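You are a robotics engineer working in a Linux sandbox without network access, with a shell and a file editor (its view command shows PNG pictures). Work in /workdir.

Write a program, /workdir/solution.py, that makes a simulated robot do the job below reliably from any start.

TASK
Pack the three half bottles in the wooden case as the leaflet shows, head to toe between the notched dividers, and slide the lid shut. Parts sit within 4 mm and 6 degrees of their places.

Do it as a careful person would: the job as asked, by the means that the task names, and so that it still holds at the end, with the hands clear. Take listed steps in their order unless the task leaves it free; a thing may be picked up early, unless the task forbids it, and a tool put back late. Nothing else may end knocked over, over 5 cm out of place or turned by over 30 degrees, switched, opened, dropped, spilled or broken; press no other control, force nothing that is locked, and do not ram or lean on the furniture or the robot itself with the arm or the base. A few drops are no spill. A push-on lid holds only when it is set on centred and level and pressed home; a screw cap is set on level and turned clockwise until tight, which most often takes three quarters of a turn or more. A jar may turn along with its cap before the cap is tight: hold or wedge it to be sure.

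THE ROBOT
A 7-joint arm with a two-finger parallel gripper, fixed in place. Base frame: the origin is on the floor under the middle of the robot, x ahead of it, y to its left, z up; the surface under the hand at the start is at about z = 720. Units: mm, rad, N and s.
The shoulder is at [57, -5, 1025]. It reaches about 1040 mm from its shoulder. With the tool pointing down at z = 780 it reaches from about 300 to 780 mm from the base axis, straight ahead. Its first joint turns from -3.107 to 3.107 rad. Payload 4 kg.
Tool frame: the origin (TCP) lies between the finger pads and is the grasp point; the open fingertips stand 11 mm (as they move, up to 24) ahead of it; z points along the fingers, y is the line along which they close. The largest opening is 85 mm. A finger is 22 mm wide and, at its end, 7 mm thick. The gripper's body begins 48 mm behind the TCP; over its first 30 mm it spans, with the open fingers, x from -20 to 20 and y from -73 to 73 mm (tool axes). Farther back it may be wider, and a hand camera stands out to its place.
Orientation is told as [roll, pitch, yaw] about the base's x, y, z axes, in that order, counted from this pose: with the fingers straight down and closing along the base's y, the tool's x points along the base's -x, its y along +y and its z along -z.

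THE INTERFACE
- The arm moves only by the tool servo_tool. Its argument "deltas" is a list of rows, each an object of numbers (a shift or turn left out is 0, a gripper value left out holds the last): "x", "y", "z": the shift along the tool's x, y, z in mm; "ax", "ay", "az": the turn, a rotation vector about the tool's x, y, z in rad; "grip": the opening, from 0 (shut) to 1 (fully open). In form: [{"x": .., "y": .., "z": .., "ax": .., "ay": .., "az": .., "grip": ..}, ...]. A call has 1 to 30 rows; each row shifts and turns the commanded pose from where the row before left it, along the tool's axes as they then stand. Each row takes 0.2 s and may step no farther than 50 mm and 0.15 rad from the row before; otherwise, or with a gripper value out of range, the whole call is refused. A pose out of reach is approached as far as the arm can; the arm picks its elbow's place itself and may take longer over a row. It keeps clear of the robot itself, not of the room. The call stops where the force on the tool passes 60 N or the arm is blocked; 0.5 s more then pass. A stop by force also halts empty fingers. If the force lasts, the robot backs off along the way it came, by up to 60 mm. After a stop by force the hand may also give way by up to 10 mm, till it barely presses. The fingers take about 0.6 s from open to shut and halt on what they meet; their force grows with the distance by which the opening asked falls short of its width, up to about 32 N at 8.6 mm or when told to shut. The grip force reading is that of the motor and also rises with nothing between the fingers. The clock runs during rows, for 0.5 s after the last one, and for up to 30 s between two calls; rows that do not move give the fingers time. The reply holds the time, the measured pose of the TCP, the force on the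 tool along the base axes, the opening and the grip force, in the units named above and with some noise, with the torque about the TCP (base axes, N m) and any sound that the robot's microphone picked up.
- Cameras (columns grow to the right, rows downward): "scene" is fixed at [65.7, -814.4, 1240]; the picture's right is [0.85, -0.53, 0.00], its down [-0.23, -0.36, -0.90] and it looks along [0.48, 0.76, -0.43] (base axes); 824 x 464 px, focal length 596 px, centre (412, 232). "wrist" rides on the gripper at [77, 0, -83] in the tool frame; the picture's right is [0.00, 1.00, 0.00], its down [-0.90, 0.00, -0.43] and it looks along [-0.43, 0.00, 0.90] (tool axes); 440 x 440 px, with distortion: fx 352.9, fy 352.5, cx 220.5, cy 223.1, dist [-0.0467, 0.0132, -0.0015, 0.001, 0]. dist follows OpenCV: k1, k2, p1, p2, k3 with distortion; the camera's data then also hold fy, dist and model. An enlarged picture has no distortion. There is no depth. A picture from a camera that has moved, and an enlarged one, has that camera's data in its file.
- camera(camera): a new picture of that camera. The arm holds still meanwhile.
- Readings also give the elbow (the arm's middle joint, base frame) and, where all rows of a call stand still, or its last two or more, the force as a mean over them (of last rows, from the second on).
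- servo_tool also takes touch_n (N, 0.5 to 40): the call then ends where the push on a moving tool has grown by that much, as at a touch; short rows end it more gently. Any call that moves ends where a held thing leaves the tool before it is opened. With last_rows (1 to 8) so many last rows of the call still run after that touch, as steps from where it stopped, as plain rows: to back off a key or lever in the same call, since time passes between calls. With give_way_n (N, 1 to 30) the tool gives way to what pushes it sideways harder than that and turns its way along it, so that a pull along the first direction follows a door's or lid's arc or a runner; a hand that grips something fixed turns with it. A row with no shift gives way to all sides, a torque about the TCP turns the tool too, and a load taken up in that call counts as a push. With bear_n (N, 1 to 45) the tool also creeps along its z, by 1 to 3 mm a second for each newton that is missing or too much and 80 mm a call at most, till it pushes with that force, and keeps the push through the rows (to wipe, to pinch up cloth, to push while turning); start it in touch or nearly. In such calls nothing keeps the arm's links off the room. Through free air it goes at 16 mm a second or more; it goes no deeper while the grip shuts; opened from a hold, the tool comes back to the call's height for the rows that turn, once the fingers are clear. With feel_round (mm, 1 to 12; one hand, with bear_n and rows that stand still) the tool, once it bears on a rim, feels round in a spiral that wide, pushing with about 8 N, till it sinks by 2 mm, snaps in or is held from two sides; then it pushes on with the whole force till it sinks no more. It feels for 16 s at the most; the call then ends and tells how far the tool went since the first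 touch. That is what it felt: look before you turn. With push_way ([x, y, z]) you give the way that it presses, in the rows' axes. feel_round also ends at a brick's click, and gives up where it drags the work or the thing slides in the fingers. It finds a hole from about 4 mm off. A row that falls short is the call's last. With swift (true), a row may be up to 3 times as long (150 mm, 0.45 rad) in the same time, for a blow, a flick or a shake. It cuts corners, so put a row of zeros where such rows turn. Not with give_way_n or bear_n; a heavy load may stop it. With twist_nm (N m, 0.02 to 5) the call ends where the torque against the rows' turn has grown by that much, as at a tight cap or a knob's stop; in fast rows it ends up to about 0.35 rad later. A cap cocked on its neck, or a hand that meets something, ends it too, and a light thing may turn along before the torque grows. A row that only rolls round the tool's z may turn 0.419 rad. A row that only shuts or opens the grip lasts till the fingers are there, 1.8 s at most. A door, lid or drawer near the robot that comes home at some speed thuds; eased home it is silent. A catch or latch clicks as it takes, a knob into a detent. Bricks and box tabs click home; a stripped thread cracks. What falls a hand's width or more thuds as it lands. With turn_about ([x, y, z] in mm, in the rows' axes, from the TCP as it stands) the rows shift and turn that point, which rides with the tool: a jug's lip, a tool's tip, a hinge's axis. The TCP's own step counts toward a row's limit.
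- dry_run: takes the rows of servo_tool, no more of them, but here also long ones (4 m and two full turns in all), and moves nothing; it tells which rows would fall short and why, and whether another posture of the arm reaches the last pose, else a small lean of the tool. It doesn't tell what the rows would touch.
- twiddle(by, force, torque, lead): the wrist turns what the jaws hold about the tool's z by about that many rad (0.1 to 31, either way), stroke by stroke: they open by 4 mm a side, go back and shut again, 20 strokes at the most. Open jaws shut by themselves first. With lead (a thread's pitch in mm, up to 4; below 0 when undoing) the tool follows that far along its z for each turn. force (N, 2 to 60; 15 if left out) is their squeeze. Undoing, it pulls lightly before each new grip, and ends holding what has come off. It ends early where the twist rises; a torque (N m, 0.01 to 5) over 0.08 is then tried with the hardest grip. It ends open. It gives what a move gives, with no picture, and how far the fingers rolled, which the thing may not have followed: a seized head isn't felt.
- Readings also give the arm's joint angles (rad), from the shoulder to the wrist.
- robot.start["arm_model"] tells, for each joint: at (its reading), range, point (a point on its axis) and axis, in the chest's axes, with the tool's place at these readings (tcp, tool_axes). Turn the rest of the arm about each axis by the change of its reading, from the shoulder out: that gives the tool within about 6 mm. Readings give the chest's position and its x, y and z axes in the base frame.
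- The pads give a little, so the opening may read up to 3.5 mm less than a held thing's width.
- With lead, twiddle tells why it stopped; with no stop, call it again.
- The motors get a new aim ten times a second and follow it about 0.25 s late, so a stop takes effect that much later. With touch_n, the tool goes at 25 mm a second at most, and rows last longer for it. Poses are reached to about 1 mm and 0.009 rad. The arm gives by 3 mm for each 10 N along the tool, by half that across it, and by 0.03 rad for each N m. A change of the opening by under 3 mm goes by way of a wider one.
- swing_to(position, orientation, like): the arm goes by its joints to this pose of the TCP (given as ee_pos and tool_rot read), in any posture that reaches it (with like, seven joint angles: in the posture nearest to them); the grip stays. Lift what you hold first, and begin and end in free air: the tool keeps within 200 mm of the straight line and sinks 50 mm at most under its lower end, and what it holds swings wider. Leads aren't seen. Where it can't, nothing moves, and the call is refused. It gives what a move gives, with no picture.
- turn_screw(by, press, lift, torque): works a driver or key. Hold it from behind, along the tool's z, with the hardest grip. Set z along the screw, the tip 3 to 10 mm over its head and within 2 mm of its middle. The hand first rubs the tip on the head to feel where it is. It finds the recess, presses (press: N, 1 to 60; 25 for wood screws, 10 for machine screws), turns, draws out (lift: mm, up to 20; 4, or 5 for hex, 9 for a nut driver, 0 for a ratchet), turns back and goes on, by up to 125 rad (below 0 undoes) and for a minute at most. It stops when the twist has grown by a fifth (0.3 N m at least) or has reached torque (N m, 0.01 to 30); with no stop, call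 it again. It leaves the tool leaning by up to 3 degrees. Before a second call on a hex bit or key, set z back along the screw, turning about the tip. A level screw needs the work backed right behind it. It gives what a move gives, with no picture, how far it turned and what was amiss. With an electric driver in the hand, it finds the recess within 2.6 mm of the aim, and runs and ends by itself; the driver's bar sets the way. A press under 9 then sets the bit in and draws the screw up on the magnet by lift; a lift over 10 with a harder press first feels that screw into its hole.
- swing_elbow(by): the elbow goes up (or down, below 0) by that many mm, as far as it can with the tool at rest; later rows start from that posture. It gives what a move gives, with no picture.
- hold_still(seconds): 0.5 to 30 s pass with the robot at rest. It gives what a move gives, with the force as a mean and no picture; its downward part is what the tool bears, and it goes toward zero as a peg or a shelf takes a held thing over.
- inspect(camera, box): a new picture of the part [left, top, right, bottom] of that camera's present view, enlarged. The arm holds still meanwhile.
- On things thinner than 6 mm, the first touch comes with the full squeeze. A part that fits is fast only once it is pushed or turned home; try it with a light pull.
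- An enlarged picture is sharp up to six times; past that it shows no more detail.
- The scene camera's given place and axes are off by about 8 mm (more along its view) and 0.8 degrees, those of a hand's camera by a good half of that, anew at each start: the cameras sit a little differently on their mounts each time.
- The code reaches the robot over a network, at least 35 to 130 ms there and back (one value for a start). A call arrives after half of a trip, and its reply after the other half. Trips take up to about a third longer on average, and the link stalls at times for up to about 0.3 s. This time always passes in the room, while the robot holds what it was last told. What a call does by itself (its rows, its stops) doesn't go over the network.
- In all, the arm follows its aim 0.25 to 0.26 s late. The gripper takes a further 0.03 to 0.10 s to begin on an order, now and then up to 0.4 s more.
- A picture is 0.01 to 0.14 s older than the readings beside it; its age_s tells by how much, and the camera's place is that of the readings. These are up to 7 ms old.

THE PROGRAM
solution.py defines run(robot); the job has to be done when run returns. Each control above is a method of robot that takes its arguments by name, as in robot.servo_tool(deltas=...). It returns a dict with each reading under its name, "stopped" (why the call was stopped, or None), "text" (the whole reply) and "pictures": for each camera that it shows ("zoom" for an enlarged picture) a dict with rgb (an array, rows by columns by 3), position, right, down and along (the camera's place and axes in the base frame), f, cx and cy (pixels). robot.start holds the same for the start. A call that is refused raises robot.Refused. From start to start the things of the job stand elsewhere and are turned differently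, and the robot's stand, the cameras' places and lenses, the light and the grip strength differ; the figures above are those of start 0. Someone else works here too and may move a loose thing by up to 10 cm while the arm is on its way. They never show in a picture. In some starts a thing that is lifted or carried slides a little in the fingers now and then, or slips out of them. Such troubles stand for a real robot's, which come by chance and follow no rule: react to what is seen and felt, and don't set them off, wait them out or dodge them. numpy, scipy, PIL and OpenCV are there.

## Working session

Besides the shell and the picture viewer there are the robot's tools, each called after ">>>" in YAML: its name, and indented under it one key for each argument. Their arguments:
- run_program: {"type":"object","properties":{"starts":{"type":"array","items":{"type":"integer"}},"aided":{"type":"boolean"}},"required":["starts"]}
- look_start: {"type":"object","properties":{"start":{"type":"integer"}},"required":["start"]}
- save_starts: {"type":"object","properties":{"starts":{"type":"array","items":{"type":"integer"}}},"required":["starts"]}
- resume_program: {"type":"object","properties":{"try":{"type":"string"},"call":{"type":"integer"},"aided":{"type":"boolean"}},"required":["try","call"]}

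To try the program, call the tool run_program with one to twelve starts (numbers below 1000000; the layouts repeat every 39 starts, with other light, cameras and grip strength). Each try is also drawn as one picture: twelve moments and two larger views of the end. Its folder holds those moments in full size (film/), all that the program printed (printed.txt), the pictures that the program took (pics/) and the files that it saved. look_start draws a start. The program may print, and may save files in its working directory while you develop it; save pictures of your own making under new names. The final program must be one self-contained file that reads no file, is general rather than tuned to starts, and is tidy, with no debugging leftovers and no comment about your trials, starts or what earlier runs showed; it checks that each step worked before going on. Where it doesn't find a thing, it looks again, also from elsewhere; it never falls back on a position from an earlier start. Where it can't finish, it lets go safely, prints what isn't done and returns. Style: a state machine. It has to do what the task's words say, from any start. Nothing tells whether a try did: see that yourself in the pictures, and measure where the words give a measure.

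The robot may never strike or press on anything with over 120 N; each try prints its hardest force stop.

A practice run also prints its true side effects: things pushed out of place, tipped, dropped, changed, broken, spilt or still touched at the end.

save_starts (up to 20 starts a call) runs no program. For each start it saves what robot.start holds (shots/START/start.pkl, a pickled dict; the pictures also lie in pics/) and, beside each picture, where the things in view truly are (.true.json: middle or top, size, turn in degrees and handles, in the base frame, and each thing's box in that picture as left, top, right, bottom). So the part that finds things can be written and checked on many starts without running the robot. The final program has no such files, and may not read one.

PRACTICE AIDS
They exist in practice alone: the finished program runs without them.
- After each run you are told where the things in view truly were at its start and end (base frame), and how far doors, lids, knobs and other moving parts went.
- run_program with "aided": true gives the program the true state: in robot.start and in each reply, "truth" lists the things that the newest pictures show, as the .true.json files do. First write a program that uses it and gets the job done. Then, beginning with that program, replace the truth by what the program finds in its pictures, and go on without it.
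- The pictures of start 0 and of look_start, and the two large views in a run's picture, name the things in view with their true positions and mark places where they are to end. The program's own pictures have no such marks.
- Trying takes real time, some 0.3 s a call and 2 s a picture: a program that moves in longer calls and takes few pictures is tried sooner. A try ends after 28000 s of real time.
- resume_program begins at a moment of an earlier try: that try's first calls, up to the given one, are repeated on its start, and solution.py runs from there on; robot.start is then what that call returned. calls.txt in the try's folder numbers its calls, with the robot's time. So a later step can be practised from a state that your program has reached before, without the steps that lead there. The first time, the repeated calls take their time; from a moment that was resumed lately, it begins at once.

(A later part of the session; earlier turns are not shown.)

```bash
cd /workdir && cat src/c_vision.py
```

```text
# ---------------------------------------------------------------- pictures

class Shot:
    """A picture of the wrist camera, with the camera's place as the robot tells it."""

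    def __init__(self, picture):
        self.rgb = picture["rgb"].astype(np.float32)
        self.told = pose(picture["position"])
        axes = np.c_[picture["right"], picture["down"], picture["along"]]
        self.told[:3, :3] = Rotation.from_matrix(axes).as_matrix()
        self.tool = self.told @ inverse(CAMERA_ON_TOOL)
        self.focal = np.array([picture["f"], picture.get("fy", picture["f"])])
        self.centre = np.array([picture["cx"], picture["cy"]]) - 0.5
        self.dist = picture.get("dist", np.zeros(5))
        self.layers = {}

    def project(self, local):
        """The pixels of points given in the camera's frame."""
        depth = np.maximum(local[..., 2], 1.0)
        x, y = np.clip(local[..., 0] / depth, -2, 2), np.clip(local[..., 1] / depth, -2, 2)
        k1, k2, p1, p2, k3 = self.dist
        r2 = x * x + y * y
        gain = 1 + r2 * (k1 + r2 * (k2 + r2 * k3))
        u = x * gain + 2 * p1 * x * y + p2 * (r2 + 2 * x * x)
        v = y * gain + p1 * (r2 + 2 * y * y) + 2 * p2 * x * y
        return np.stack([u, v], -1) * self.focal + self.centre

    def inside(self, pixels, margin=3):
        height, width = self.rgb.shape[:2]
        u, v = pixels[..., 0], pixels[..., 1]
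        return (u > margin) & (v > margin) & (u < width - 1 - margin) & (v < height - 1 - margin)

    def layer(self, name):
        """The picture as one value for each pixel that is high on a kind of surface, or as colour."""
        if name not in self.layers:
            root = 16 * np.sqrt(cv2.GaussianBlur(self.rgb, (0, 0), 0.6) + 4)
            red, green, blue = root[..., 0], root[..., 1], root[..., 2]
            if name == "pale":
                image = (0.6 * red + 0.7 * green - 0.3 * blue)[..., None]
            elif name == "dark":
                image = np.dstack([1.8 * red - 0.9 * green - 0.7 * blue, 0.4 * (red + green + blue)])
            else:
                image = np.dstack([(red + green + blue) / 3, red - green, 0.5 * (red + green) - blue])
            self.layers[name] = image
        return self.layers[name]


def sample(image, pixels):
    """An image's channels at pixels of any shape."""
    where = [pixels[..., 1], pixels[..., 0]]
    return np.stack([ndimage.map_coordinates(image[..., k], where, order=1, mode="nearest")
                     for k in range(image.shape[2])], -1)


def behind_boxes(eye, points, boxes):
    """Which points the boxes (pairs of corners) hide from the eye."""
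    hidden = np.zeros(points.shape[:-1], bool)
    ray = points - eye
    ray = np.where(np.abs(ray) < 1e-6, 1e-6, ray)
    end = 1 - 1.0 / np.linalg.norm(ray, axis=-1)
    for low, high in boxes:
        first, second = (np.asarray(low) - eye) / ray, (np.asarray(high) - eye) / ray
        enter, leave = np.minimum(first, second).max(-1), np.maximum(first, second).min(-1)
        hidden |= (enter < leave) & (enter < end) & (leave > 0)
    return hidden


def finger_boxes(opening):
    """Boxes in the tool's frame that enclose the fingers and their links."""
    half, tip = opening / 2, tip_reach(opening)
    boxes = []
    for low, high in (((-13, half - 2, tip - 40), (13, half + 14, tip + 2)),
                      ((-21, half - 3, -90), (21, half + 35, tip - 36))):
        boxes += [(low, high), ((low[0], -high[1], low[2]), (high[0], -low[1], high[2]))]
    return boxes


# ---------------------------------------------------------------- what the parts look like

def edge(start, end, inward, spacing=5.0):
    """Points along a straight edge: rows of place, direction and the way onto its lit face."""
    start, end = np.array(start, float), np.array(end, float)
    count = max(1, round(norm(end - start) / spacing))
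    places = start + np.outer((np.arange(count) + 0.5) / count, end - start)
    direction = (end - start) / norm(end - start)
    return np.c_[places, np.tile(direction, (count, 1)), np.tile(inward, (count, 1))]


def shrunk(low, high, by=0.3):
    return np.array(low, float) + by, np.array(high, float) - by


class Solid:
    """Boxes (pairs of corners) that the hand has to keep out of."""

    def __init__(self, solids):
        self.solids = solids

    def distance(self, points):
        """How far the nearest of the points keeps from them."""
        return min(np.linalg.norm(points - np.clip(points, low, high), axis=1).min() for low, high in self.solids)


class Shape(Solid):
    """A part's sharp edges, and the boxes by which it hides things."""

    layer = "pale"
    symmetry = 1
    posture = np.eye(4)
    plane = lowest = 0.0

    def __init__(self, edges, boxes, solids=None):
        super().__init__(solids or boxes)
        self.points, self.boxes = np.vstack(edges), boxes

    def edges(self, eye):
        return self.points[~behind_boxes(eye, self.points[:, :3], self.boxes)]

    def outline(self):
        """The edges by which the part is searched for: those that lie in one level plane in its posture."""
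        return self.points[np.abs(self.points[:, 2] - self.plane) < 1.0]


class CaseShape(Shape):
    plane = CASE_RIM

    def __init__(self):
        a, b, top, low = CASE_HALF_X, CASE_HALF_Y, CASE_RIM, GROOVE_LOW
        inner_a, inner_b = a - WALL, b - WALL
        edges = [edge((-a, -b, top), (-a, b, top), X),
                 edge((-inner_a, 3 - inner_b, top), (-inner_a, inner_b - 3, top), -X),
                 edge((a, 3 - inner_b, low), (a, inner_b - 3, low), -X),
                 edge((inner_a, 3 - inner_b, low), (inner_a, inner_b - 3, low), X)]
        boxes = [shrunk((-a, -b, 0), (-inner_a, b, top)), shrunk((inner_a, -b, 0), (a, b, low))]
        solids = [*boxes, ((-a, -b, 0), (a, b, CASE_FLOOR)), ((-a, -b, 0), (a, -inner_b, top)),
                  ((-a, inner_b, 0), (a, b, top))]
        for s in (-1, 1):
            edges.append(edge((2 - a, s * b, top), (a - 2, s * b, top), -s * Y))
            edges.append(edge((a, s * (SLOT_BACK + 1), top), (a, s * (b - 1), top), -X, 2.0))
            for start, end in ((3 - inner_a, -SLOT_X - 8), (8 - SLOT_X, SLOT_X - 8), (SLOT_X + 8, inner_a)):
                edges.append(edge((start, s * inner_b, top), (end, s * inner_b, top), s * Y))
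            for slot in (-SLOT_X, SLOT_X):
                edges.append(edge((slot - 3, s * SLOT_BACK, top), (slot + 3, s * SLOT_BACK, top), s * Y, 2.0))
            boxes.append(shrunk((-a, min(s * b, s * SLOT_BACK), 0), (a, max(s * b, s * SLOT_BACK), top)))
        super().__init__(edges, boxes, solids)


def arc(centre, radius, first, second, angles, inward):
    """Points on a circle in the plane of two directions, as rows like those of an edge."""
    cos, sin = np.cos(angles)[:, None], np.sin(angles)[:, None]
    return np.c_[centre + radius * (cos * first + sin * second), cos * second - sin * first,
                 np.tile(inward, (len(angles), 1))]


class DividerShape(Shape):
    """A standing divider: dark ones have two wide notches, pale ones have one."""

    symmetry = 2
    plane = lowest = DIVIDER_HALF_HEIGHT

    def __init__(self, layer, notches_up):
        self.layer, self.notches_up = layer, notches_up
        outer, middle = (BODY_NOTCH, NECK_NOTCH) if layer == "dark" else (NECK_NOTCH, BODY_NOTCH)
        self.notches = [(-NOTCH_PITCH, outer), (0.0, middle), (NOTCH_PITCH, outer)]
        self.land = (middle + NOTCH_PITCH - outer) / 2
        end, half, top = DIVIDER_HALF_LENGTH - 1.0, DIVIDER_HALF_THICK, DIVIDER_HALF_HEIGHT
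        stops = [-end, *(x + s * r for x, r in self.notches for s in (-1, 1) if notches_up), end]
        edges = []
        for start, stop in zip(stops[::2], stops[1::2]):
            edges += [edge((start + 2, s * half, top), (stop - 2, s * half, top), -s * Y, 4.0) for s in (-1, 1)]
            edges += [edge((x, -2.5, top), (x, 2.5, top), s * X, 1.0) for x, s in ((start, 1), (stop, -1))]
        if notches_up:
            edges += [arc(np.array([x, s * half, top]), r, -Z, X, np.linspace(-0.9, 0.9, round(r / 2.5)), -s * Y)
                      for x, r in self.notches for s in (-1, 1)]
        super().__init__(edges, [shrunk((-end, -half, -top), (end, half, -11.5 if notches_up else top))],
                         [((-end, -half, -top), (end, half, top))])


class FallenDividerShape(Shape):
    """A divider in any pose: the outlines of both its faces. It is searched for lying flat."""

    layer = "colour"
    plane = lowest = DIVIDER_HALF_THICK
    posture = turned(X, math.pi / 2)

    def __init__(self, standing):
        end, half, top = DIVIDER_HALF_LENGTH - 0.5, DIVIDER_HALF_THICK, DIVIDER_HALF_HEIGHT
        up = Z if standing.notches_up else -Z
        stops = [-end, *(x + s * r for x, r in standing.notches for s in (-1, 1)), end]
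        edges = []
        for face in (half * Y, -half * Y):
            edges.append(edge(face - top * up - (end - 4) * X, face - top * up + (end - 4) * X, up, 8.0))
            edges += [edge(face + s * end * X - 15 * up, face + s * end * X + 15 * up, -s * X) for s in (-1, 1)]
            edges += [edge(face + top * up + (start + 2) * X, face + top * up + (stop - 2) * X, -up)
                      for start, stop in zip(stops[::2], stops[1::2])]
            for x, radius in standing.notches:
                centre = face + top * up + x * X
                edges.append(arc(centre, radius, -up, X, np.linspace(-1.35, 1.35, round(radius / 2)), up))
                edges[-1][:, 6:] = (edges[-1][:, :3] - centre) / radius
        super().__init__(edges, standing.boxes, standing.solids)

    def edges(self, eye):
        toward = eye - self.points[:, :3]
        toward /= np.linalg.norm(toward, axis=1, keepdims=True)
        on_face = toward[:, 1] * np.sign(self.points[:, 1]) > 0.2
        on_rim = (toward * self.points[:, 6:]).sum(1) < -0.35
        return self.points[on_face | on_rim]

    def outline(self):
        rows = self.points[self.points[:, 1] > 0]
        return (rows.reshape(-1, 3) @ self.posture[:3, :3].T).reshape(-1, 9)


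class LidShape(Shape):
    plane = LID_THICK

    def __init__(self):
        a, b, top = LID_HALF_X, LID_HALF_Y, LID_THICK
        inner, half = a - BATTEN_WIDTH, BATTEN_HALF_LENGTH
        edges = [edge((-a, 6 - b, top), (-a, b - 6, top), X),
                 edge((a, 2 - half, BATTEN_TOP), (a, half - 2, BATTEN_TOP), -X),
                 edge((inner, 2 - half, BATTEN_TOP), (inner, half - 2, BATTEN_TOP), X)]
        for s in (-1, 1):
            edges.append(edge((10 - a, s * b, top), (inner - 5, s * b, top), -s * Y))
            edges.append(edge((inner + 2, s * half, BATTEN_TOP), (a - 2, s * half, BATTEN_TOP), -s * Y, 3.0))
        super().__init__(edges, [shrunk((-a, -b, 0), (a, b, top)), shrunk((inner, -half, 0), (a, half, BATTEN_TOP))])

    def outline(self):
        rows = self.points[self.points[:, 6] <= 0]
        return np.vstack([rows, self.points[self.points[:, 0] == -LID_HALF_X]])


class BottleShape(Shape):
    """A lying bottle: its silhouette, and the rims of its label and its capsule."""

    layer = "colour"
    PROFILE = np.array([(-113, 30), (26, 30), (33, 28.8), (40, 26.2), (46, 22.5), (52, 18), (57, 15.3),
                        (64, 14.3), (117, 14.6)])
    LABEL, CAPSULE = (-70.8, 9.0), (65.0, 119.5)
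    lowest = BOTTLE_RADIUS

    def __init__(self):
        super().__init__([self.outline()], [((-120, -25, -25), (35, 25, 25)), ((35, -13, -13), (120, 13, 13))],
                         [((-120, -30, -30), (35, 30, 30)), ((35, -15, -15), (120, 15, 15))])

    def distance(self, points):
        points = points[np.argsort(np.hypot(points[:, 1], points[:, 2]) + np.maximum(np.abs(points[:, 0]) - 120, 0))[:200]]
        x, radial = points[:, :1], np.hypot(points[:, 1:2], points[:, 2:])
        stations = np.linspace(-BOTTLE_HALF_LENGTH, BOTTLE_HALF_LENGTH, 81)
        return np.hypot(x - stations, np.maximum(radial - np.interp(stations, *self.PROFILE.T), 0)).min()

    def edges(self, eye):
        distance = math.hypot(eye[1], eye[2])
        toward = np.array([0, eye[1], eye[2]]) / distance
        across = np.cross(X, toward)
        x = np.r_[np.arange(-112, 28, 5.0), np.arange(30, 64, 5.0), np.arange(68, 117, 2.5)]
        radius = np.interp(x, *self.PROFILE.T)
        slope = (np.interp(x + 2, *self.PROFILE.T) - np.interp(x - 2, *self.PROFILE.T)) / 4
        cos = np.clip((radius + slope * (eye[0] - x)) / distance, -0.9, 0.9)[:, None]
        rows = []
        for s in (-1, 1):
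            outward = cos * toward + s * np.sqrt(1 - cos ** 2) * across
            rows.append(np.c_[x[:, None] * X + radius[:, None] * outward, X + slope[:, None] * outward, -outward])
        for x, radius, count in [*((x, BOTTLE_RADIUS, 16) for x in self.LABEL), (self.CAPSULE[0], 14.4, 10)]:
            rows.append(arc(x * X, radius, toward, across, np.linspace(-0.9, 0.9, count), X))
        tip_side = toward if eye[0] < BOTTLE_HALF_LENGTH else -toward
        rows.append(arc(self.CAPSULE[1] * X, 13.7, tip_side, across, np.linspace(-0.8, 0.8, 8), X))
        return np.vstack(rows)

    def outline(self):
        return self.edges(np.array([0, 0, 1e4]))


# ---------------------------------------------------------------- finding and fitting

LEVEL = (0, 1, 5)
UPRIGHT = (0, 1, 2, 5)
FREE = (0, 1, 2, 3, 4, 5)


class Fit:
    """A part's pose, how many of its edge points are in view, and the share of them that bears the pose out.

    The weakest share counts only the edges that hold the pose in its least supported direction.
    """

    def __init__(self, place, seen, share=0.0, weakest=0.0):
        self.pose, self.seen, self.share, self.weakest = place, seen, share, weakest

    @property
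    def merit(self):
        return math.sqrt(self.seen) * (0.7 * self.share + 0.3 * self.weakest - 0.5)


class Vision:
    """Finds the parts in wrist pictures, and learns how the camera really sits on the hand."""

    def __init__(self):
        self.mount = np.eye(4)

    def camera(self, shot):
        return shot.told @ self.mount

    def pixels(self, shot, points):
        return shot.project(carried(inverse(self.camera(shot)), points))

    def in_view(self, shot, points, others=()):
        """Which points are in the picture and hidden neither by the fingers nor by other parts."""
        eye = self.camera(shot)[:3, 3]
        clear = shot.inside(self.pixels(shot, points))
        for boxes, place in [(finger_boxes(shot.opening), shot.tool), *others]:
            back = inverse(place)
            clear &= ~behind_boxes(carried(back, eye), carried(back, points), boxes)
        return clear

    def match_edges(self, shot, shape, place, reach, others=()):
        """For each edge point in view: the nearest fitting edge in the picture, within reach (mm)."""
        eye = carried(inverse(place), self.camera(shot)[:3, 3])
        rows = shape.edges(eye)
        rows = rows[self.in_view(shot, carried(place, rows[:, :3]), others)]
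        if not len(rows):
            return rows[:, :3], np.zeros((0, 2)), np.zeros((0, 2)), np.zeros(0), np.zeros(0)
        at, ahead, within = (self.pixels(shot, carried(place, rows[:, :3] + offset))
                             for offset in (0, 0.5 * rows[:, 3:6], 0.5 * rows[:, 6:9]))
        along = (ahead - at) / np.maximum(np.linalg.norm(ahead - at, axis=1, keepdims=True), 1e-9)
        normal = along[:, ::-1] * (1, -1)
        normal *= np.where(((within - at) * normal).sum(1) < 0, -1, 1)[:, None]
        scale = shot.focal[0] / np.linalg.norm(rows[:, :3] - eye, axis=1)
        radius = np.maximum(reach * scale, 2.0)
        steps = np.arange(-math.ceil(radius.max()) - 2, math.ceil(radius.max()) + 2.1, 0.5)
        grid = (at[:, None, None] + steps[None, :, None, None] * normal[:, None, None]
                + np.array([-1.2, 0, 1.2])[None, None, :, None] * along[:, None, None])
        profile = sample(shot.layer(shape.layer), grid).mean(2)
        slope = 2 * ndimage.gaussian_filter1d(profile, 1.4, axis=1, order=1, mode="nearest")
        rise = np.linalg.norm(slope if shape.layer == "colour" else np.maximum(slope, 0), axis=2)
        peak = (rise >= np.roll(rise, 1, 1)) & (rise > np.roll(rise, -1, 1)) & (np.abs(steps) <= radius[:, None])
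        merit = np.where(peak, np.minimum(rise, 12) * np.exp(-(steps / radius[:, None]) ** 2), 0)
        best = np.clip(merit.argmax(1), 1, len(steps) - 2)
        each = np.arange(len(rows))
        before, strength, after = (rise[each, best + k] for k in (-1, 0, 1))
        offset = steps[best] + 0.25 * (before - after) / np.minimum(before - 2 * strength + after, -1e-6)
        found = (merit.max(1) > 0) & (strength > 1.5)
        weight = np.where(found, np.clip(strength / 6, 0, 1), 0)
        return rows[:, :3], at + np.where(found, offset, 0)[:, None] * normal, normal, weight, scale

    def fit(self, shots, shape, place, freedom=LEVEL, reaches=(6, 3, 1.5, 1), others=(), calibrate=False):
        """Move a part's pose, and if asked the camera's mount, until its edges lie on the pictures'.

        The freedom names shifts along and turns about level axes that head the way the part does.
        """
        freedom = list(freedom)
        size = np.array([1, 1, 1, 0.005, 0.005, 0.005])
        misses = weights = np.zeros(0)
        for reach in reaches:
            matches = [self.match_edges(shot, shape, place, reach, others) for shot in shots]
            weights = np.concatenate([match[3] for match in matches])
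            if np.count_nonzero(weights) < 12:
                return Fit(place, len(weights))
            scales = np.concatenate([match[4] for match in matches])

            def changed(step):
                move = np.zeros(6)
                move[freedom] = step[:len(freedom)]
                move *= size
                remount = step[len(freedom):-1] * size if calibrate else np.zeros(6)
                level = pose(place[:3, 3], yaw_of(place) * Z)
                return (level @ pose(move[:3], move[3:]) @ inverse(level) @ place,
                        self.mount @ pose(remount[:3], remount[3:]))

            def miss(step):
                moved, mount = changed(step)
                return step[-1] + np.concatenate([
                    ((shot.project(carried(inverse(shot.told @ mount) @ moved, points)) - found) * normal).sum(1)
                    for shot, (points, found, normal, _, _) in zip(shots, matches)])

            step = np.zeros(len(freedom) + 6 * calibrate + 1)
            start = miss(step)
            slopes = np.stack([(miss(1e-3 * unit) - start) / 1e-3 for unit in np.eye(len(step))], 1)
            damping = np.diag(np.r_[np.full(len(step) - 1, 0.01), 20.0])
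            for tolerance in np.geomspace(1.0, 0.25, 8):
                misses = start + slopes @ step
                trust = weights / (1 + (misses / np.maximum(tolerance * reach * scales, 0.4)) ** 2) ** 2
                step = -np.linalg.solve(slopes.T @ (trust[:, None] * slopes) + damping, slopes.T @ (trust * start))
            misses = miss(step)
            place, self.mount = changed(step)
        good = (weights > 0) & (np.abs(misses) < np.maximum(0.7 * scales, 0.9))
        holds = slopes[:, [k for k, axis in enumerate(freedom) if axis < 2]] ** 2
        return Fit(place, len(good), good.mean(), min(good @ holds / (holds.sum(0) + 1), default=1.0))

    def edge_field(self, shots, layer, points):
        """Over level grids of points: how strongly, and which way, edges run there in all the pictures."""
        field, cover = np.zeros(points.shape[:-1], np.complex64), np.zeros(points.shape[:-1], np.float32)
        for shot, (level, grid) in itertools.product(shots, enumerate(points)):
            flat = sample(shot.layer(layer), self.pixels(shot, grid))
            slope = (ndimage.gaussian_filter(flat, (0.8, 0.8, 0), order=(0, 1, 0))
                     + 1j * ndimage.gaussian_filter(flat, (0.8, 0.8, 0), order=(1, 0, 0)))
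            slope, noise = ((slope ** 2).sum(2), 12) if layer == "colour" else (slope[..., 0], 4)
            weight = ndimage.binary_erosion(self.in_view(shot, grid), iterations=2)
            field[level] += weight * slope / (np.abs(slope) + noise)
            cover[level] += weight
        return ndimage.gaussian_filter(field / np.maximum(cover, 1 if len(points) == 1 else 2), (0, 0.6, 0.6))

    def search(self, shots, shape, height, count, around=None):
        """Poses at which the pictures look most like the shape, best first.

        They are level and at the height; or, around a given place, at any tilt and from that height up.
        """
        if around is None:
            eyes = np.array([self.camera(shot)[:2, 3] for shot in shots])
            low, high, cell, levels, tilts = eyes.min(0) - 420, eyes.max(0) + 420, (2.5, 2.5, 8), 1, [0.0]
        else:
            low, high, cell, levels = around[:2] - 250, around[:2] + 250, (3.2, 3.2, 8), 20
            tilts = np.arange(-5, 6) * 0.14
        size = [levels, *(fft.next_fast_len(int(n)) for n in (high - low)[::-1] / cell[0])]
        points = np.stack(np.indices(size)[::-1], -1) * cell + np.r_[low, height + shape.plane]
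        spectrum = fft.fftn(self.edge_field(shots, shape.layer, points))
        outline = shape.outline()
        places = outline[:, :3] * (1, 1, 0)
        normals = 1j * (outline[:, 3] + 1j * outline[:, 4])
        normals *= np.sign(normals.real * outline[:, 6] + normals.imag * outline[:, 7]) / np.abs(normals)
        peaks = []
        for yaw, tilt in itertools.product(np.arange(0, 2 * math.pi / shape.symmetry, cell[0] / 52), tilts):
            turn = turned(Z, yaw) @ turned(Y, tilt)
            template = np.zeros(size, np.complex64)
            cells = np.round(carried(turn, places) / cell).astype(int)[:, ::-1] % size
            np.add.at(template, tuple(cells.T), (normals * np.exp(1j * yaw)) ** (2 if shape.layer == "colour" else 1))
            score = fft.ifftn(spectrum * np.conj(fft.fftn(template))).real / len(places)
            lowest = int(110 * abs(math.sin(tilt)) / cell[2])
            best = np.ascontiguousarray(score[lowest:].max(0))
            tops = (best >= cv2.dilate(best, np.ones((9, 9), np.uint8))) & (best > max(0.1, 0.5 * best.max()))
            for row, column in np.argwhere(tops):
                middle = points[lowest + score[lowest:, row, column].argmax(), row, column] - shape.plane * turn[:3, 2]
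                peaks.append((best[row, column], middle, yaw, turn))
        chosen = []
        for _, middle, yaw, turn in sorted(peaks, key=lambda peak: -peak[0]):
            if all(norm((middle - other[:3, 3]) * (1, 1, 0.5)) > 12
                   or abs(wrapped(shape.symmetry * (yaw - yaw_of(other)))) > 0.4 for other in chosen):
                chosen.append(shifted(turn, middle))
                if len(chosen) == count:
                    break
        return [place @ shape.posture for place in chosen]

    def colour(self, shots, place, points):
        """The median colour at points of a part; None where too few of them are in view."""
        points = carried(place, points)
        colours = np.vstack([sample(shot.rgb, self.pixels(shot, points[self.in_view(shot, points)])) for shot in shots])
        return np.median(colours, axis=0) + 1 if len(colours) >= 8 else None
```

```bash
cd /workdir && cat src/d_parts.py src/e_scene.py
```

```text
# ---------------------------------------------------------------- the parts, and how to hold them

class Grasp:
    """The tool's pose in a part's frame as it holds the part, and as it comes to grip it if that differs."""

    def __init__(self, tool, width, gap, cost, approach=None):
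        self.tool, self.approach = tool, tool if approach is None else approach
        self.width, self.opening, self.release, self.cost = width, width + gap, width + gap / 2 + 1, cost


class Part:
    """A thing to pack, with its seat in the case's frame.

    Its pose is where it was last seen and its home where it first lay, on its stand; both may be None.
    """

    view = (300.0, 0.4)
    least_share = 0.7

    def __init__(self, name, shape, seat, stand=None):
        self.name, self.shape, self.seat, self.stand = name, shape, seat, stand
        self.fallen_shape = shape
        self.pose = self.home = None
        self.packed = False
        self.moves = self.setbacks = 0

    def has_colour(self, vision, shots, place):
        """Whether what has this part's shape at a pose has its colour too."""
        return True

    def straightened(self, place):
        """Of the poses that look alike, the one that the part is described by."""
        return place

    def lift_from(self, place):
        """How far the part has to rise from a pose to pass over the case."""
        corners = [corner for box in self.shape.solids for corner in itertools.product(*zip(*box))]
        return max(30.0, TABLE_Z + CASE_RIM + 24 - carried(place, corners)[:, 2].min())


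class Divider(Part):
    rest_height = TABLE_Z + 25.0
    weight = 0.5
    view = (300.0, 0.0)
    THICK = 2 * DIVIDER_HALF_THICK
    END_LAND = DIVIDER_HALF_LENGTH - 12.0

    def __init__(self, wood, lower):
        height = CASE_FLOOR + DIVIDER_HALF_HEIGHT * (1 if lower else 3)
        stand = Solid([((-50, -20, -25), (50, 20, -19)), ((-50, -20, -25), (-34, 20, -10)), ((34, -20, -25), (50, 20, -10))])
        super().__init__(f"{'lower' if lower else 'upper'} {wood} divider", DividerShape(wood, lower),
                         pose((-SLOT_X if wood == "dark" else SLOT_X, 0, height), math.pi / 2 * Z), stand)
        self.fallen_shape = FallenDividerShape(self.shape)
        self.wood, self.lower = wood, lower
        self.lands = [s * x for x in (self.shape.land, self.END_LAND) for s in (-1, 1)]

    def has_colour(self, vision, shots, place):
        colour = vision.colour(shots, place, [(x + dx, 0, z) for x in self.lands for dx in (-6, 0, 6) for z in (8, 17)])
        return colour is not None and (colour[1] < 0.66 * colour[0]) == (self.wood == "dark")

    def pinch(self, spin, along, depth, pitch, twist=0.0):
        """By the faces, from the top edge. With a twist, the fingers tip a lying divider up as they shut."""
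        tips = (along, 0, DIVIDER_HALF_HEIGHT - depth - 8 * abs(math.sin(pitch)) * bool(twist))
        tool = turned(Z, spin) @ backed(tool_pose(tips, math.pi, -pitch * Y), tip_reach(self.THICK))
        hinge = pose(-DIVIDER_HALF_HEIGHT * Z)
        return Grasp(tool, self.THICK, 16 + 20 * abs(twist), abs(pitch) + 4 * abs(twist) + abs(along) / 150,
                     hinge @ turned(X, twist) @ inverse(hinge) @ tool)

    def slotting_grasps(self):
        """Beside the middle notch, pitched so that the camera sees the divider's end."""
        along = self.shape.land if self.lower else 42.0
        return [self.pinch(spin, along, 13, pitch) for spin in (0, math.pi) for pitch in (0.25, 0.35)]

    def pinches(self, place):
        """All grasps by the faces that suit the way the divider stands or lies."""
        twists = [0.0] if place[2, 2] > 0.7 else -np.sign(place[2, 1]) * np.array([0, 0.3, 0.45, 0.6])
        return [self.pinch(spin, along, 15, pitch, twist) for spin, along, pitch, twist in
                itertools.product((0, math.pi), self.lands, np.arange(-2, 3) * 0.3, twists)]

    def spans(self, place):
        """The grasps by the edges of a lying divider: on its lands, or with a finger in a wide notch."""
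        back = -DIVIDER_HALF_HEIGHT if self.lower else DIVIDER_HALF_HEIGHT
        strips = [(x, 2 * DIVIDER_HALF_HEIGHT, abs(x) / 150) for x in self.lands]
        strips += [(x, 9.5, 1.5) for x, radius in self.shape.notches if radius == BODY_NOTCH]
        face_up = turned(X, -math.copysign(math.pi / 2, place[2, 1]))
        grasps = []
        for (along, width, cost), heading, pitch, depth in itertools.product(strips, (0, math.pi), (0, -0.3, 0.3), (12, 6.5)):
            tips = (DIVIDER_HALF_THICK - depth + 11 * abs(math.sin(pitch))) * Z
            tool = pose((along, 0, back - math.copysign(width / 2, back))) @ face_up @ tool_pose(tips, heading, pitch * Y)
            grasps.append(Grasp(backed(tool, tip_reach(width)), width, 12, cost + 2 * abs(pitch) - depth / 10))
        return grasps


class Bottle(Part):
    """Its pose leaves out its roll, which is the turn of its label from the top."""

    rest_height = TABLE_Z + 43.0
    weight = 6.5
    least_share = 0.55
    BALANCE, GRIP_DEPTH, WALL_LEAN = -20.0, 10.0, 0.38
    ANGLE_STEP = 0.02

    def __init__(self, wine, side):
        stand = Solid([((-96, -43, -43), (96, 43, -37)), ((-92, -43, -43), (-78, 43, -10)), ((78, -43, -43), (92, 43, -10))])
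        super().__init__(f"{wine} bottle", BottleShape(),
                         pose((0, side * NOTCH_PITCH, 43.5), (0 if side else math.pi) * Z), stand)
        self.wine, self.side = wine, side
        self.roll, self.label = 0.0, None

    def has_colour(self, vision, shots, place):
        capsule = np.vstack([arc(x * X, NECK_RADIUS, Z, Y, np.linspace(-0.7, 0.7, 5), X)[:, :3]
                             for x in np.linspace(72, 114, 8)])
        colour = vision.colour(shots, place, capsule)
        if colour is None:
            return False
        red, green, blue = colour
        if green < 0.45 * red and blue < 0.45 * red:
            return self.wine == "red"
        return self.wine == "white" if blue < 0.45 * green else self.wine == "rose" and blue > max(0.75 * red, 70)

    def straightened(self, place):
        return pose(place[:3, 3], yaw_of(place) * Z) @ turned(Y, -math.asin(place[2, 0]))

    def unrolled_print(self, vision, shot):
        """The print on the bottle's upper side, unrolled: rows go round the bottle."""
        x, angle = np.meshgrid(np.arange(-65, 4, 0.7), np.arange(-52, 53) * self.ANGLE_STEP)
        surface = np.dstack([x, -BOTTLE_RADIUS * np.sin(angle), BOTTLE_RADIUS * np.cos(angle)])
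        grey = sample(shot.rgb, vision.pixels(shot, carried(self.pose, surface)))[..., 1]
        grey /= np.percentile(grey, 80, axis=1, keepdims=True) + 20
        return ndimage.gaussian_filter(grey, 1.0) - ndimage.gaussian_filter(grey, (12, 1.0))

    def read_roll(self, vision, shots):
        """Measure the roll against the label as it first lay, on top; a label out of sight is underneath."""
        prints = [self.unrolled_print(vision, shot) for shot in shots]
        if self.label is None:
            self.label = prints[0]
        rows, matches = len(self.label), []
        for seen, shift in itertools.product(prints, range(-65, 66)):
            now, then = seen[max(0, shift):rows + min(0, shift)], self.label[max(0, -shift):rows + min(0, -shift), 4:-4]
            matches.append((cv2.matchTemplate(now, then, cv2.TM_CCOEFF_NORMED).max() * math.sqrt(len(now) / rows), shift))
        likeness, shift = max(matches)
        _p('    roll', self.name, 'was %.2f' % self.roll, 'seen %.2f (%.2f)' % (shift * self.ANGLE_STEP, likeness))  #DBG
        if likeness > 0.3:
            self.roll = shift * self.ANGLE_STEP
        elif abs(self.roll) < 1.0:
            self.roll = math.pi

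    def grasp(self, style, lean):
        """About the bottle's point of balance; a style is a heading, a pitch and an offset along the bottle."""
        heading, pitch, offset = style
        tool = pose((self.BALANCE + offset, 0, 0), lean * X) @ tool_pose((0, 0, 0), heading, pitch * Y)
        return Grasp(backed(tool, tip_reach(2 * BOTTLE_RADIUS) - self.GRIP_DEPTH), 2 * BOTTLE_RADIUS, 9,
                     1.5 * abs(pitch) + abs(offset) / 25 + 0.2 * abs(lean))

    @staticmethod
    def styles():
        return itertools.product((0, math.pi), np.arange(-3, 4) * 0.1, (0, -34, 25))


class Lid(Part):
    rest_height = TABLE_Z + 26.0
    weight = 2.0
    view = (370.0, 0.4)
    HOME_DEPTH = 2 * CASE_HALF_X - WALL

    def __init__(self):
        super().__init__("lid", LidShape(), self.in_grooves(self.HOME_DEPTH))

    @staticmethod
    def in_grooves(depth, height=0.0):
        """The lid's pose in the case's frame with its nose so far inside the mouth and so high over the grooves' floor."""
        return pose((CASE_HALF_X + LID_HALF_X - depth, 0, GROOVE_LOW + height))

    @staticmethod
    def grasps():
        """By the batten."""
        for heading, lean in itertools.product((-math.pi / 2, math.pi / 2), np.arange(-7, 8) * 0.15):
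            tips = (LID_HALF_X - BATTEN_WIDTH / 2, 0, LID_THICK + 1.5 + 11 * abs(math.sin(lean)))
            yield Grasp(backed(tool_pose(tips, heading, lean * X), tip_reach(BATTEN_WIDTH)), BATTEN_WIDTH, 20, abs(lean))


# ---------------------------------------------------------------- what is on the table

class Scene:
    """What is known of the things on the table, and how pictures bring it up to date."""

    def __init__(self):
        self.vision = Vision()
        self.case_shape, self.case = CaseShape(), None
        # The leaflet's order; the middle bottle goes in last, as the hand needs its room for the outer ones.
        self.bottles = [Bottle("rose", 1), Bottle("red", -1), Bottle("white", 0)]
        self.parts = [Divider("dark", True), Divider("pale", True), *self.bottles,
                      Divider("dark", False), Divider("pale", False), Lid()]

    def seat(self, part):
        return self.case @ part.seat

    def others(self, part):
        """The shapes and poses of everything known but a part, or but the case for None."""
        things = [(other.shape, other.pose) for other in self.parts if other is not part and other.pose is not None]
        return things if part is None else [(self.case_shape, self.case), *things]

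    def obstacles(self, part):
        return self.others(part) + [(other.stand, other.home) for other in self.parts
                                    if other.stand and other.home is not None]

    def free_cradles(self, bottle):
        """The places on the rack that no other bottle lies in or across."""
        others = [other for other in self.bottles if other is not bottle and other.pose is not None]
        axis = np.outer(np.linspace(-110, 110, 12), X)
        return [owner.home for owner in self.bottles if owner.home is not None
                and all(other.shape.distance(carried(inverse(other.pose) @ owner.home, axis)) > 33 for other in others)]

    def is_seated(self, part):
        offset = inverse(self.seat(part)) @ part.pose
        along = abs(offset[0, 0]) if isinstance(part, Divider) else offset[0, 0]
        return norm(offset[:3, 3] * (1, 1, 0.6)) < 2.8 and along > math.cos(0.05) and offset[2, 2] > 0.95

    def lid_depth(self, place):
        """How far the nose of the lid at a pose is in the grooves, or None."""
        offset = inverse(self.case) @ place
        x, y, z = carried(offset, -LID_HALF_X * X)
        engaged = -CASE_HALF_X < x < CASE_HALF_X - 6 and abs(y) < 7 and abs(z - GROOVE_LOW) < 7
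        return CASE_HALF_X - x if engaged and norm(turn_of(offset)) < 0.1 else None

    def fit(self, shots, part, place, freedom, reaches):
        """Fit a part, or the case for None, minding what the other things hide."""
        shape = self.case_shape if part is None else part.fallen_shape if freedom == FREE else part.shape
        fit = self.vision.fit(shots, shape, place, freedom, reaches,
                              [(other.boxes, where) for other, where in self.others(part)])
        _p('    fit', part.name if part else 'case', _sh(fit.pose), 'share %.2f/%d wk %.2f' % (fit.share, fit.seen, fit.weakest), 'd', _d(place, fit.pose))  #DBG
        return fit

    def set_case(self, place):
        self.case = place
        for part in self.parts:
            if part.packed:
                part.pose = self.seat(part)

    def spot_case(self, shots):
        """Where something like the case stands, as yet with any of its sides as the mouth; or None."""
        fits = [self.fit(shots, None, place, UPRIGHT, (10, 6, 3, 2, 1))
                for place in self.vision.search(shots, self.case_shape, TABLE_Z, 4)]
        return max((fit for fit in fits if fit.seen > 150), key=lambda fit: fit.share, default=None)

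    def calibrate(self, shots, place):
        """Learn the camera's mount and the case's pose from pictures all round it; tells whether they agree."""
        trials = []
        for quarter in range(4):
            vision = Vision()
            trials.append((vision.fit(shots, self.case_shape, place @ turned(Z, quarter * math.pi / 2), UPRIGHT,
                                      (24, 18, 12, 8, 5, 3, 2, 1.5, 1, 1), calibrate=True), vision))
            _p('    calibrated', _sh(trials[-1][0].pose), trials[-1][0].share, vision.mount[:3, 3].round(2), turn_of(vision.mount).round(4))  #DBG
        fit, vision = max(trials, key=lambda trial: trial[0].merit)
        if fit.share > 0.8:
            self.vision = vision
            self.set_case(fit.pose)
        return fit.share > 0.8

    def track_case(self, shots, freedom=LEVEL):
        """Measure the case near where it was; tells whether it is there."""
        fit = self.fit(shots, None, self.case, freedom, (8, 4, 2, 1))
        if fit.share > 0.6 and fit.weakest > 0.4:
            self.set_case(fit.pose)
        return fit.share > 0.6 and fit.weakest > 0.4

    def retrace_case(self, shots):
        """Search for the case after it was moved; tells whether it was found."""
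        found = self.spot_case(shots)
        if found is None:
            return False
        trials = [self.fit(shots, None, shifted(found.pose, (self.case - found.pose)[2, 3] * Z)
                           @ turned(Z, quarter * math.pi / 2), LEVEL, (8, 4, 2, 1)) for quarter in range(4)]
        fit = max(trials, key=lambda trial: trial.merit)
        if fit.share > 0.7:
            self.set_case(fit.pose)
        return fit.share > 0.7

    def identify(self, shots, part, places, freedom=LEVEL):
        """The best fit of a part that starts from any of the places and is no other part; or None."""
        twins = [other.pose for other in self.parts if other is not part and type(other) is type(part)
                 and other.pose is not None]
        fits = [self.fit(shots, part, place, freedom, (8, 5, 3, 2, 1)) for place in places]
        for fit in sorted(fits, key=lambda fit: -fit.merit):
            fit.pose = part.straightened(fit.pose)
            if (fit.share >= part.least_share and fit.weakest > 0.3 and fit.seen > 40
                    and all(apart(fit.pose, twin)[0] > 12 for twin in twins)
                    and part.has_colour(self.vision, shots, fit.pose)):
                return fit
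        return None

    def spot_level(self, shots, part):
        """Search for a part that lies as it does on its stand."""
        return self.identify(shots, part, self.vision.search(shots, part.shape, part.rest_height, 6))

    def spot_fallen(self, shots, part, around):
        """Search around a place for a part that may lie in any way."""
        shapes = dict.fromkeys((part.shape, part.fallen_shape))
        return self.identify(shots, part, [place for shape in shapes for place in self.vision.search(
            shots, shape, TABLE_Z + shape.lowest, 40 // len(shapes), around)], FREE)

    def set_part(self, shots, part, place):
        """Take a measured pose, made exact where the part rests on its stand or in the grooves."""
        level = pose((*place[:2, 3], part.rest_height), yaw_of(place) * Z)
        depth = self.lid_depth(place) if isinstance(part, Lid) else None
        distance, angle = apart(place, level)
        if depth is not None:
            place = self.case @ part.in_grooves(depth)
        elif 0 < distance < 3 and angle < 0.04:
            place = self.fit(shots, part, level, LEVEL, (3, 2, 1)).pose
        part.pose = place
        if isinstance(part, Bottle):
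            part.read_roll(self.vision, shots)
```

```bash
cd /workdir && cat src/f_plan.py
```

```text
# ---------------------------------------------------------------- planning

class State(enum.Enum):
    SURVEY = enum.auto()
    CHOOSE = enum.auto()
    FIND = enum.auto()
    SEARCH = enum.auto()
    PLAN = enum.auto()
    PICK = enum.auto()
    CARRY = enum.auto()
    SLOT_DIVIDER = enum.auto()
    SEAT_BOTTLE = enum.auto()
    SLIDE_LID = enum.auto()
    SET_ASIDE = enum.auto()
    CHECK = enum.auto()
    PRESS_HOME = enum.auto()
    RECOVER = enum.auto()
    PUT_BACK = enum.auto()
    FINISH = enum.auto()
    DONE = enum.auto()


class Way:
    """How to move a part: a grasp, the tool's poses where it grips and where it lets go, and the state that ends it."""

    def __init__(self, cost, grasp, start, put, state, run_up=110 * Z):
        self.cost, self.grasp, self.put, self.state, self.run_up = cost + grasp.cost, grasp, put, state, run_up
        self.pick = start @ grasp.approach

    @property
    def goal(self):
        return self.put @ inverse(self.grasp.tool)


class Planner:
    """Finds ways for one part that the arm can go and on which the hand touches nothing."""

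    def __init__(self, kinematics, scene, part):
        self.kinematics, self.scene, self.part = kinematics, scene, part
        self.obstacles = scene.obstacles(part)
        self.known = {}

    def effort(self, tool, run_up=110 * Z):
        """A cost that grows as the arm nears its limits at a pose or on the way to it."""
        key = (tool.tobytes(), run_up.tobytes())
            least = min(self.kinematics.margin(place, self.part.weight) for place in (tool, shifted(tool, run_up)))
            self.known[key] = 2 * max(0, 0.3 - least) if least > 0 else math.inf

    def room(self, tool, opening):
        """How far the hand keeps from the table and from the other things as it comes to a pose or rises from it."""
        key = (tool.tobytes(), opening)
            stops = [backed(tool, back) for back in (0, 6, 14, 25, 45)]
            stops += [shifted(stop, up * Z) for stop in (stops[0], stops[-1]) for up in (20, 45)]
            points = np.vstack([carried(stop, hand_points(opening)) for stop in stops])
            points = points[points[:, 2] < TABLE_Z + 200]
            self.known[key] = min(points[:, 2].min() - TABLE_Z + 1, *(
                shape.distance(carried(inverse(place), points)) for shape, place in self.obstacles))

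    def cheapest(self, ways):
        """The best of the ways, or None; little room for the hand counts against a way."""
        rated = [(way.cost + self.effort(way.pick) + self.effort(way.put, way.run_up), way) for way in ways]
        best, least = None, math.inf
        for cost, way in sorted(rated, key=lambda pair: pair[0]):
            if cost >= least:
                break
            room = self.room(way.pick, way.grasp.opening)
            if room > 1.5:
                room = min(room, self.room(way.put, way.grasp.release))
            if room > 1.5 and cost + 0.2 * max(0, 4 - room) < least:
                best, least = way, cost + 0.2 * max(0, 4 - room)
        return best

    # ------------------------------------------------------------ dividers

    def into_slots(self):
        """Near the floor the hand is too wide for the end wall, so a lower divider slides the last bit by itself."""
        start, seat = self.part.pose, self.scene.seat(self.part)
        return self.cheapest(Way(height / 5, grasp, start, seat @ pose(height * Z, spin * Z) @ grasp.tool, State.SLOT_DIVIDER)
                             for grasp in self.part.slotting_grasps() for spin in (0, math.pi) for height in range(0, 16, 2))

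    def onto_end_wall(self, start, grasps):
        """Stand it on the case's closed end, where it can be gripped anew."""
        stand = self.scene.case @ pose((WALL / 2 + 1 - CASE_HALF_X, 0, CASE_RIM + DIVIDER_HALF_HEIGHT))
        return self.cheapest(Way(0, grasp, start, stand @ turned(Z, spin) @ grasp.tool, State.SET_ASIDE)
                             for grasp in grasps for spin in (-math.pi / 2, math.pi / 2))

    def across_corner(self):
        """Lay a lying divider across a corner of the case, where a finger can get under it."""
        part, ways = self.part, []
        lying = turned(X, math.copysign(math.pi / 2, part.pose[2, 1]))
        for side, inset, spin in itertools.product((-1, 1), (50, 68), (0, math.pi)):
            middle = (WALL / 2 + inset - CASE_HALF_X, side * (CASE_HALF_Y - WALL / 2 - inset), CASE_RIM + DIVIDER_HALF_THICK)
            goal = self.scene.case @ pose(middle, (side * math.pi / 4 + spin) * Z) @ lying
            onward = self.onto_end_wall(goal, part.pinches(goal))
            if onward:
                cost = onward.cost + self.effort(onward.pick)
                ways += [Way(cost, grasp, part.pose, goal @ grasp.tool, State.SET_ASIDE) for grasp in part.spans(part.pose)]
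        return self.cheapest(ways)

    # ------------------------------------------------------------ bottles

    def into_notches(self, start, roll, errors):
        """Next to a wall the hand leans toward the middle of the case. The label ends off the top by one of the errors."""
        bottle, seat, ways = self.part, self.scene.seat(self.part), []
        for style, extra in itertools.product(bottle.styles(), (0, -0.06, 0.06, -0.12, 0.12)):
            lean = bottle.WALL_LEAN * bottle.side + extra
            put = seat @ bottle.grasp(style, lean).tool
            if self.effort(put) < math.inf:
                ways += [Way(3 * abs(extra) + abs(error) / max(errors), bottle.grasp(style, roll + lean - error), start, put,
                             State.SEAT_BOTTLE) for error in errors if abs(wrapped(roll + lean - error)) < 1.05]
        return self.cheapest(ways)

    def label_up(self):
        return self.into_notches(self.part.pose, self.part.roll, (0, -0.04, 0.04))

    def label_anyhow(self, start):
        return self.into_notches(start, self.part.roll, np.arange(-15, 16) * 0.2)

    def into_cradle(self, cradles):
        """Lay it in a cradle, or leave it in its own, rolled toward where it can go on with its label up."""
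        bottle, ways = self.part, []
        leans = [(style, lean) for style in bottle.styles() for lean in np.arange(-10, 11) * 0.1]
        grasps = [(style, lean, bottle.grasp(style, lean)) for style, lean in leans]
        grasps = [entry for entry in grasps if self.effort(bottle.pose @ entry[2].tool) < math.inf]
        for cradle in cradles:
            distance, angle = apart(bottle.pose, cradle)
            stays = distance < 20 and angle < 0.06
            cradle = bottle.pose if stays else cradle
            onward = self.label_anyhow(cradle)
            if onward is None:
                continue
            error = -wrapped(bottle.roll + turn_of(inverse(self.scene.seat(bottle)) @ onward.goal)[0])
            limits = (1.2, 1.0, 0.8, 0.6, 0.45, 0.3) if stays else (1.2, 0.8, 0.45, 0.2, 0)
            for (style, lean, grasp), turn in itertools.product(grasps, {np.clip(error, -most, most) for most in limits}):
                if abs(lean + turn) < 1.05:
                    ways.append(Way(2 * abs(error - turn) + (0 if stays else 4) + self.effort(onward.pick), grasp, bottle.pose,
                                    cradle @ turned(X, turn) @ grasp.tool, State.SET_ASIDE))
        return self.cheapest(ways)

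    # ------------------------------------------------------------ the lid

    def into_grooves(self):
        seat = self.scene.seat(self.part)
        return self.cheapest(Way(0, grasp, self.part.pose, seat @ grasp.tool, State.SLIDE_LID, 275 * seat[:3, 0] + 40 * Z)
                             for grasp in self.part.grasps())
```

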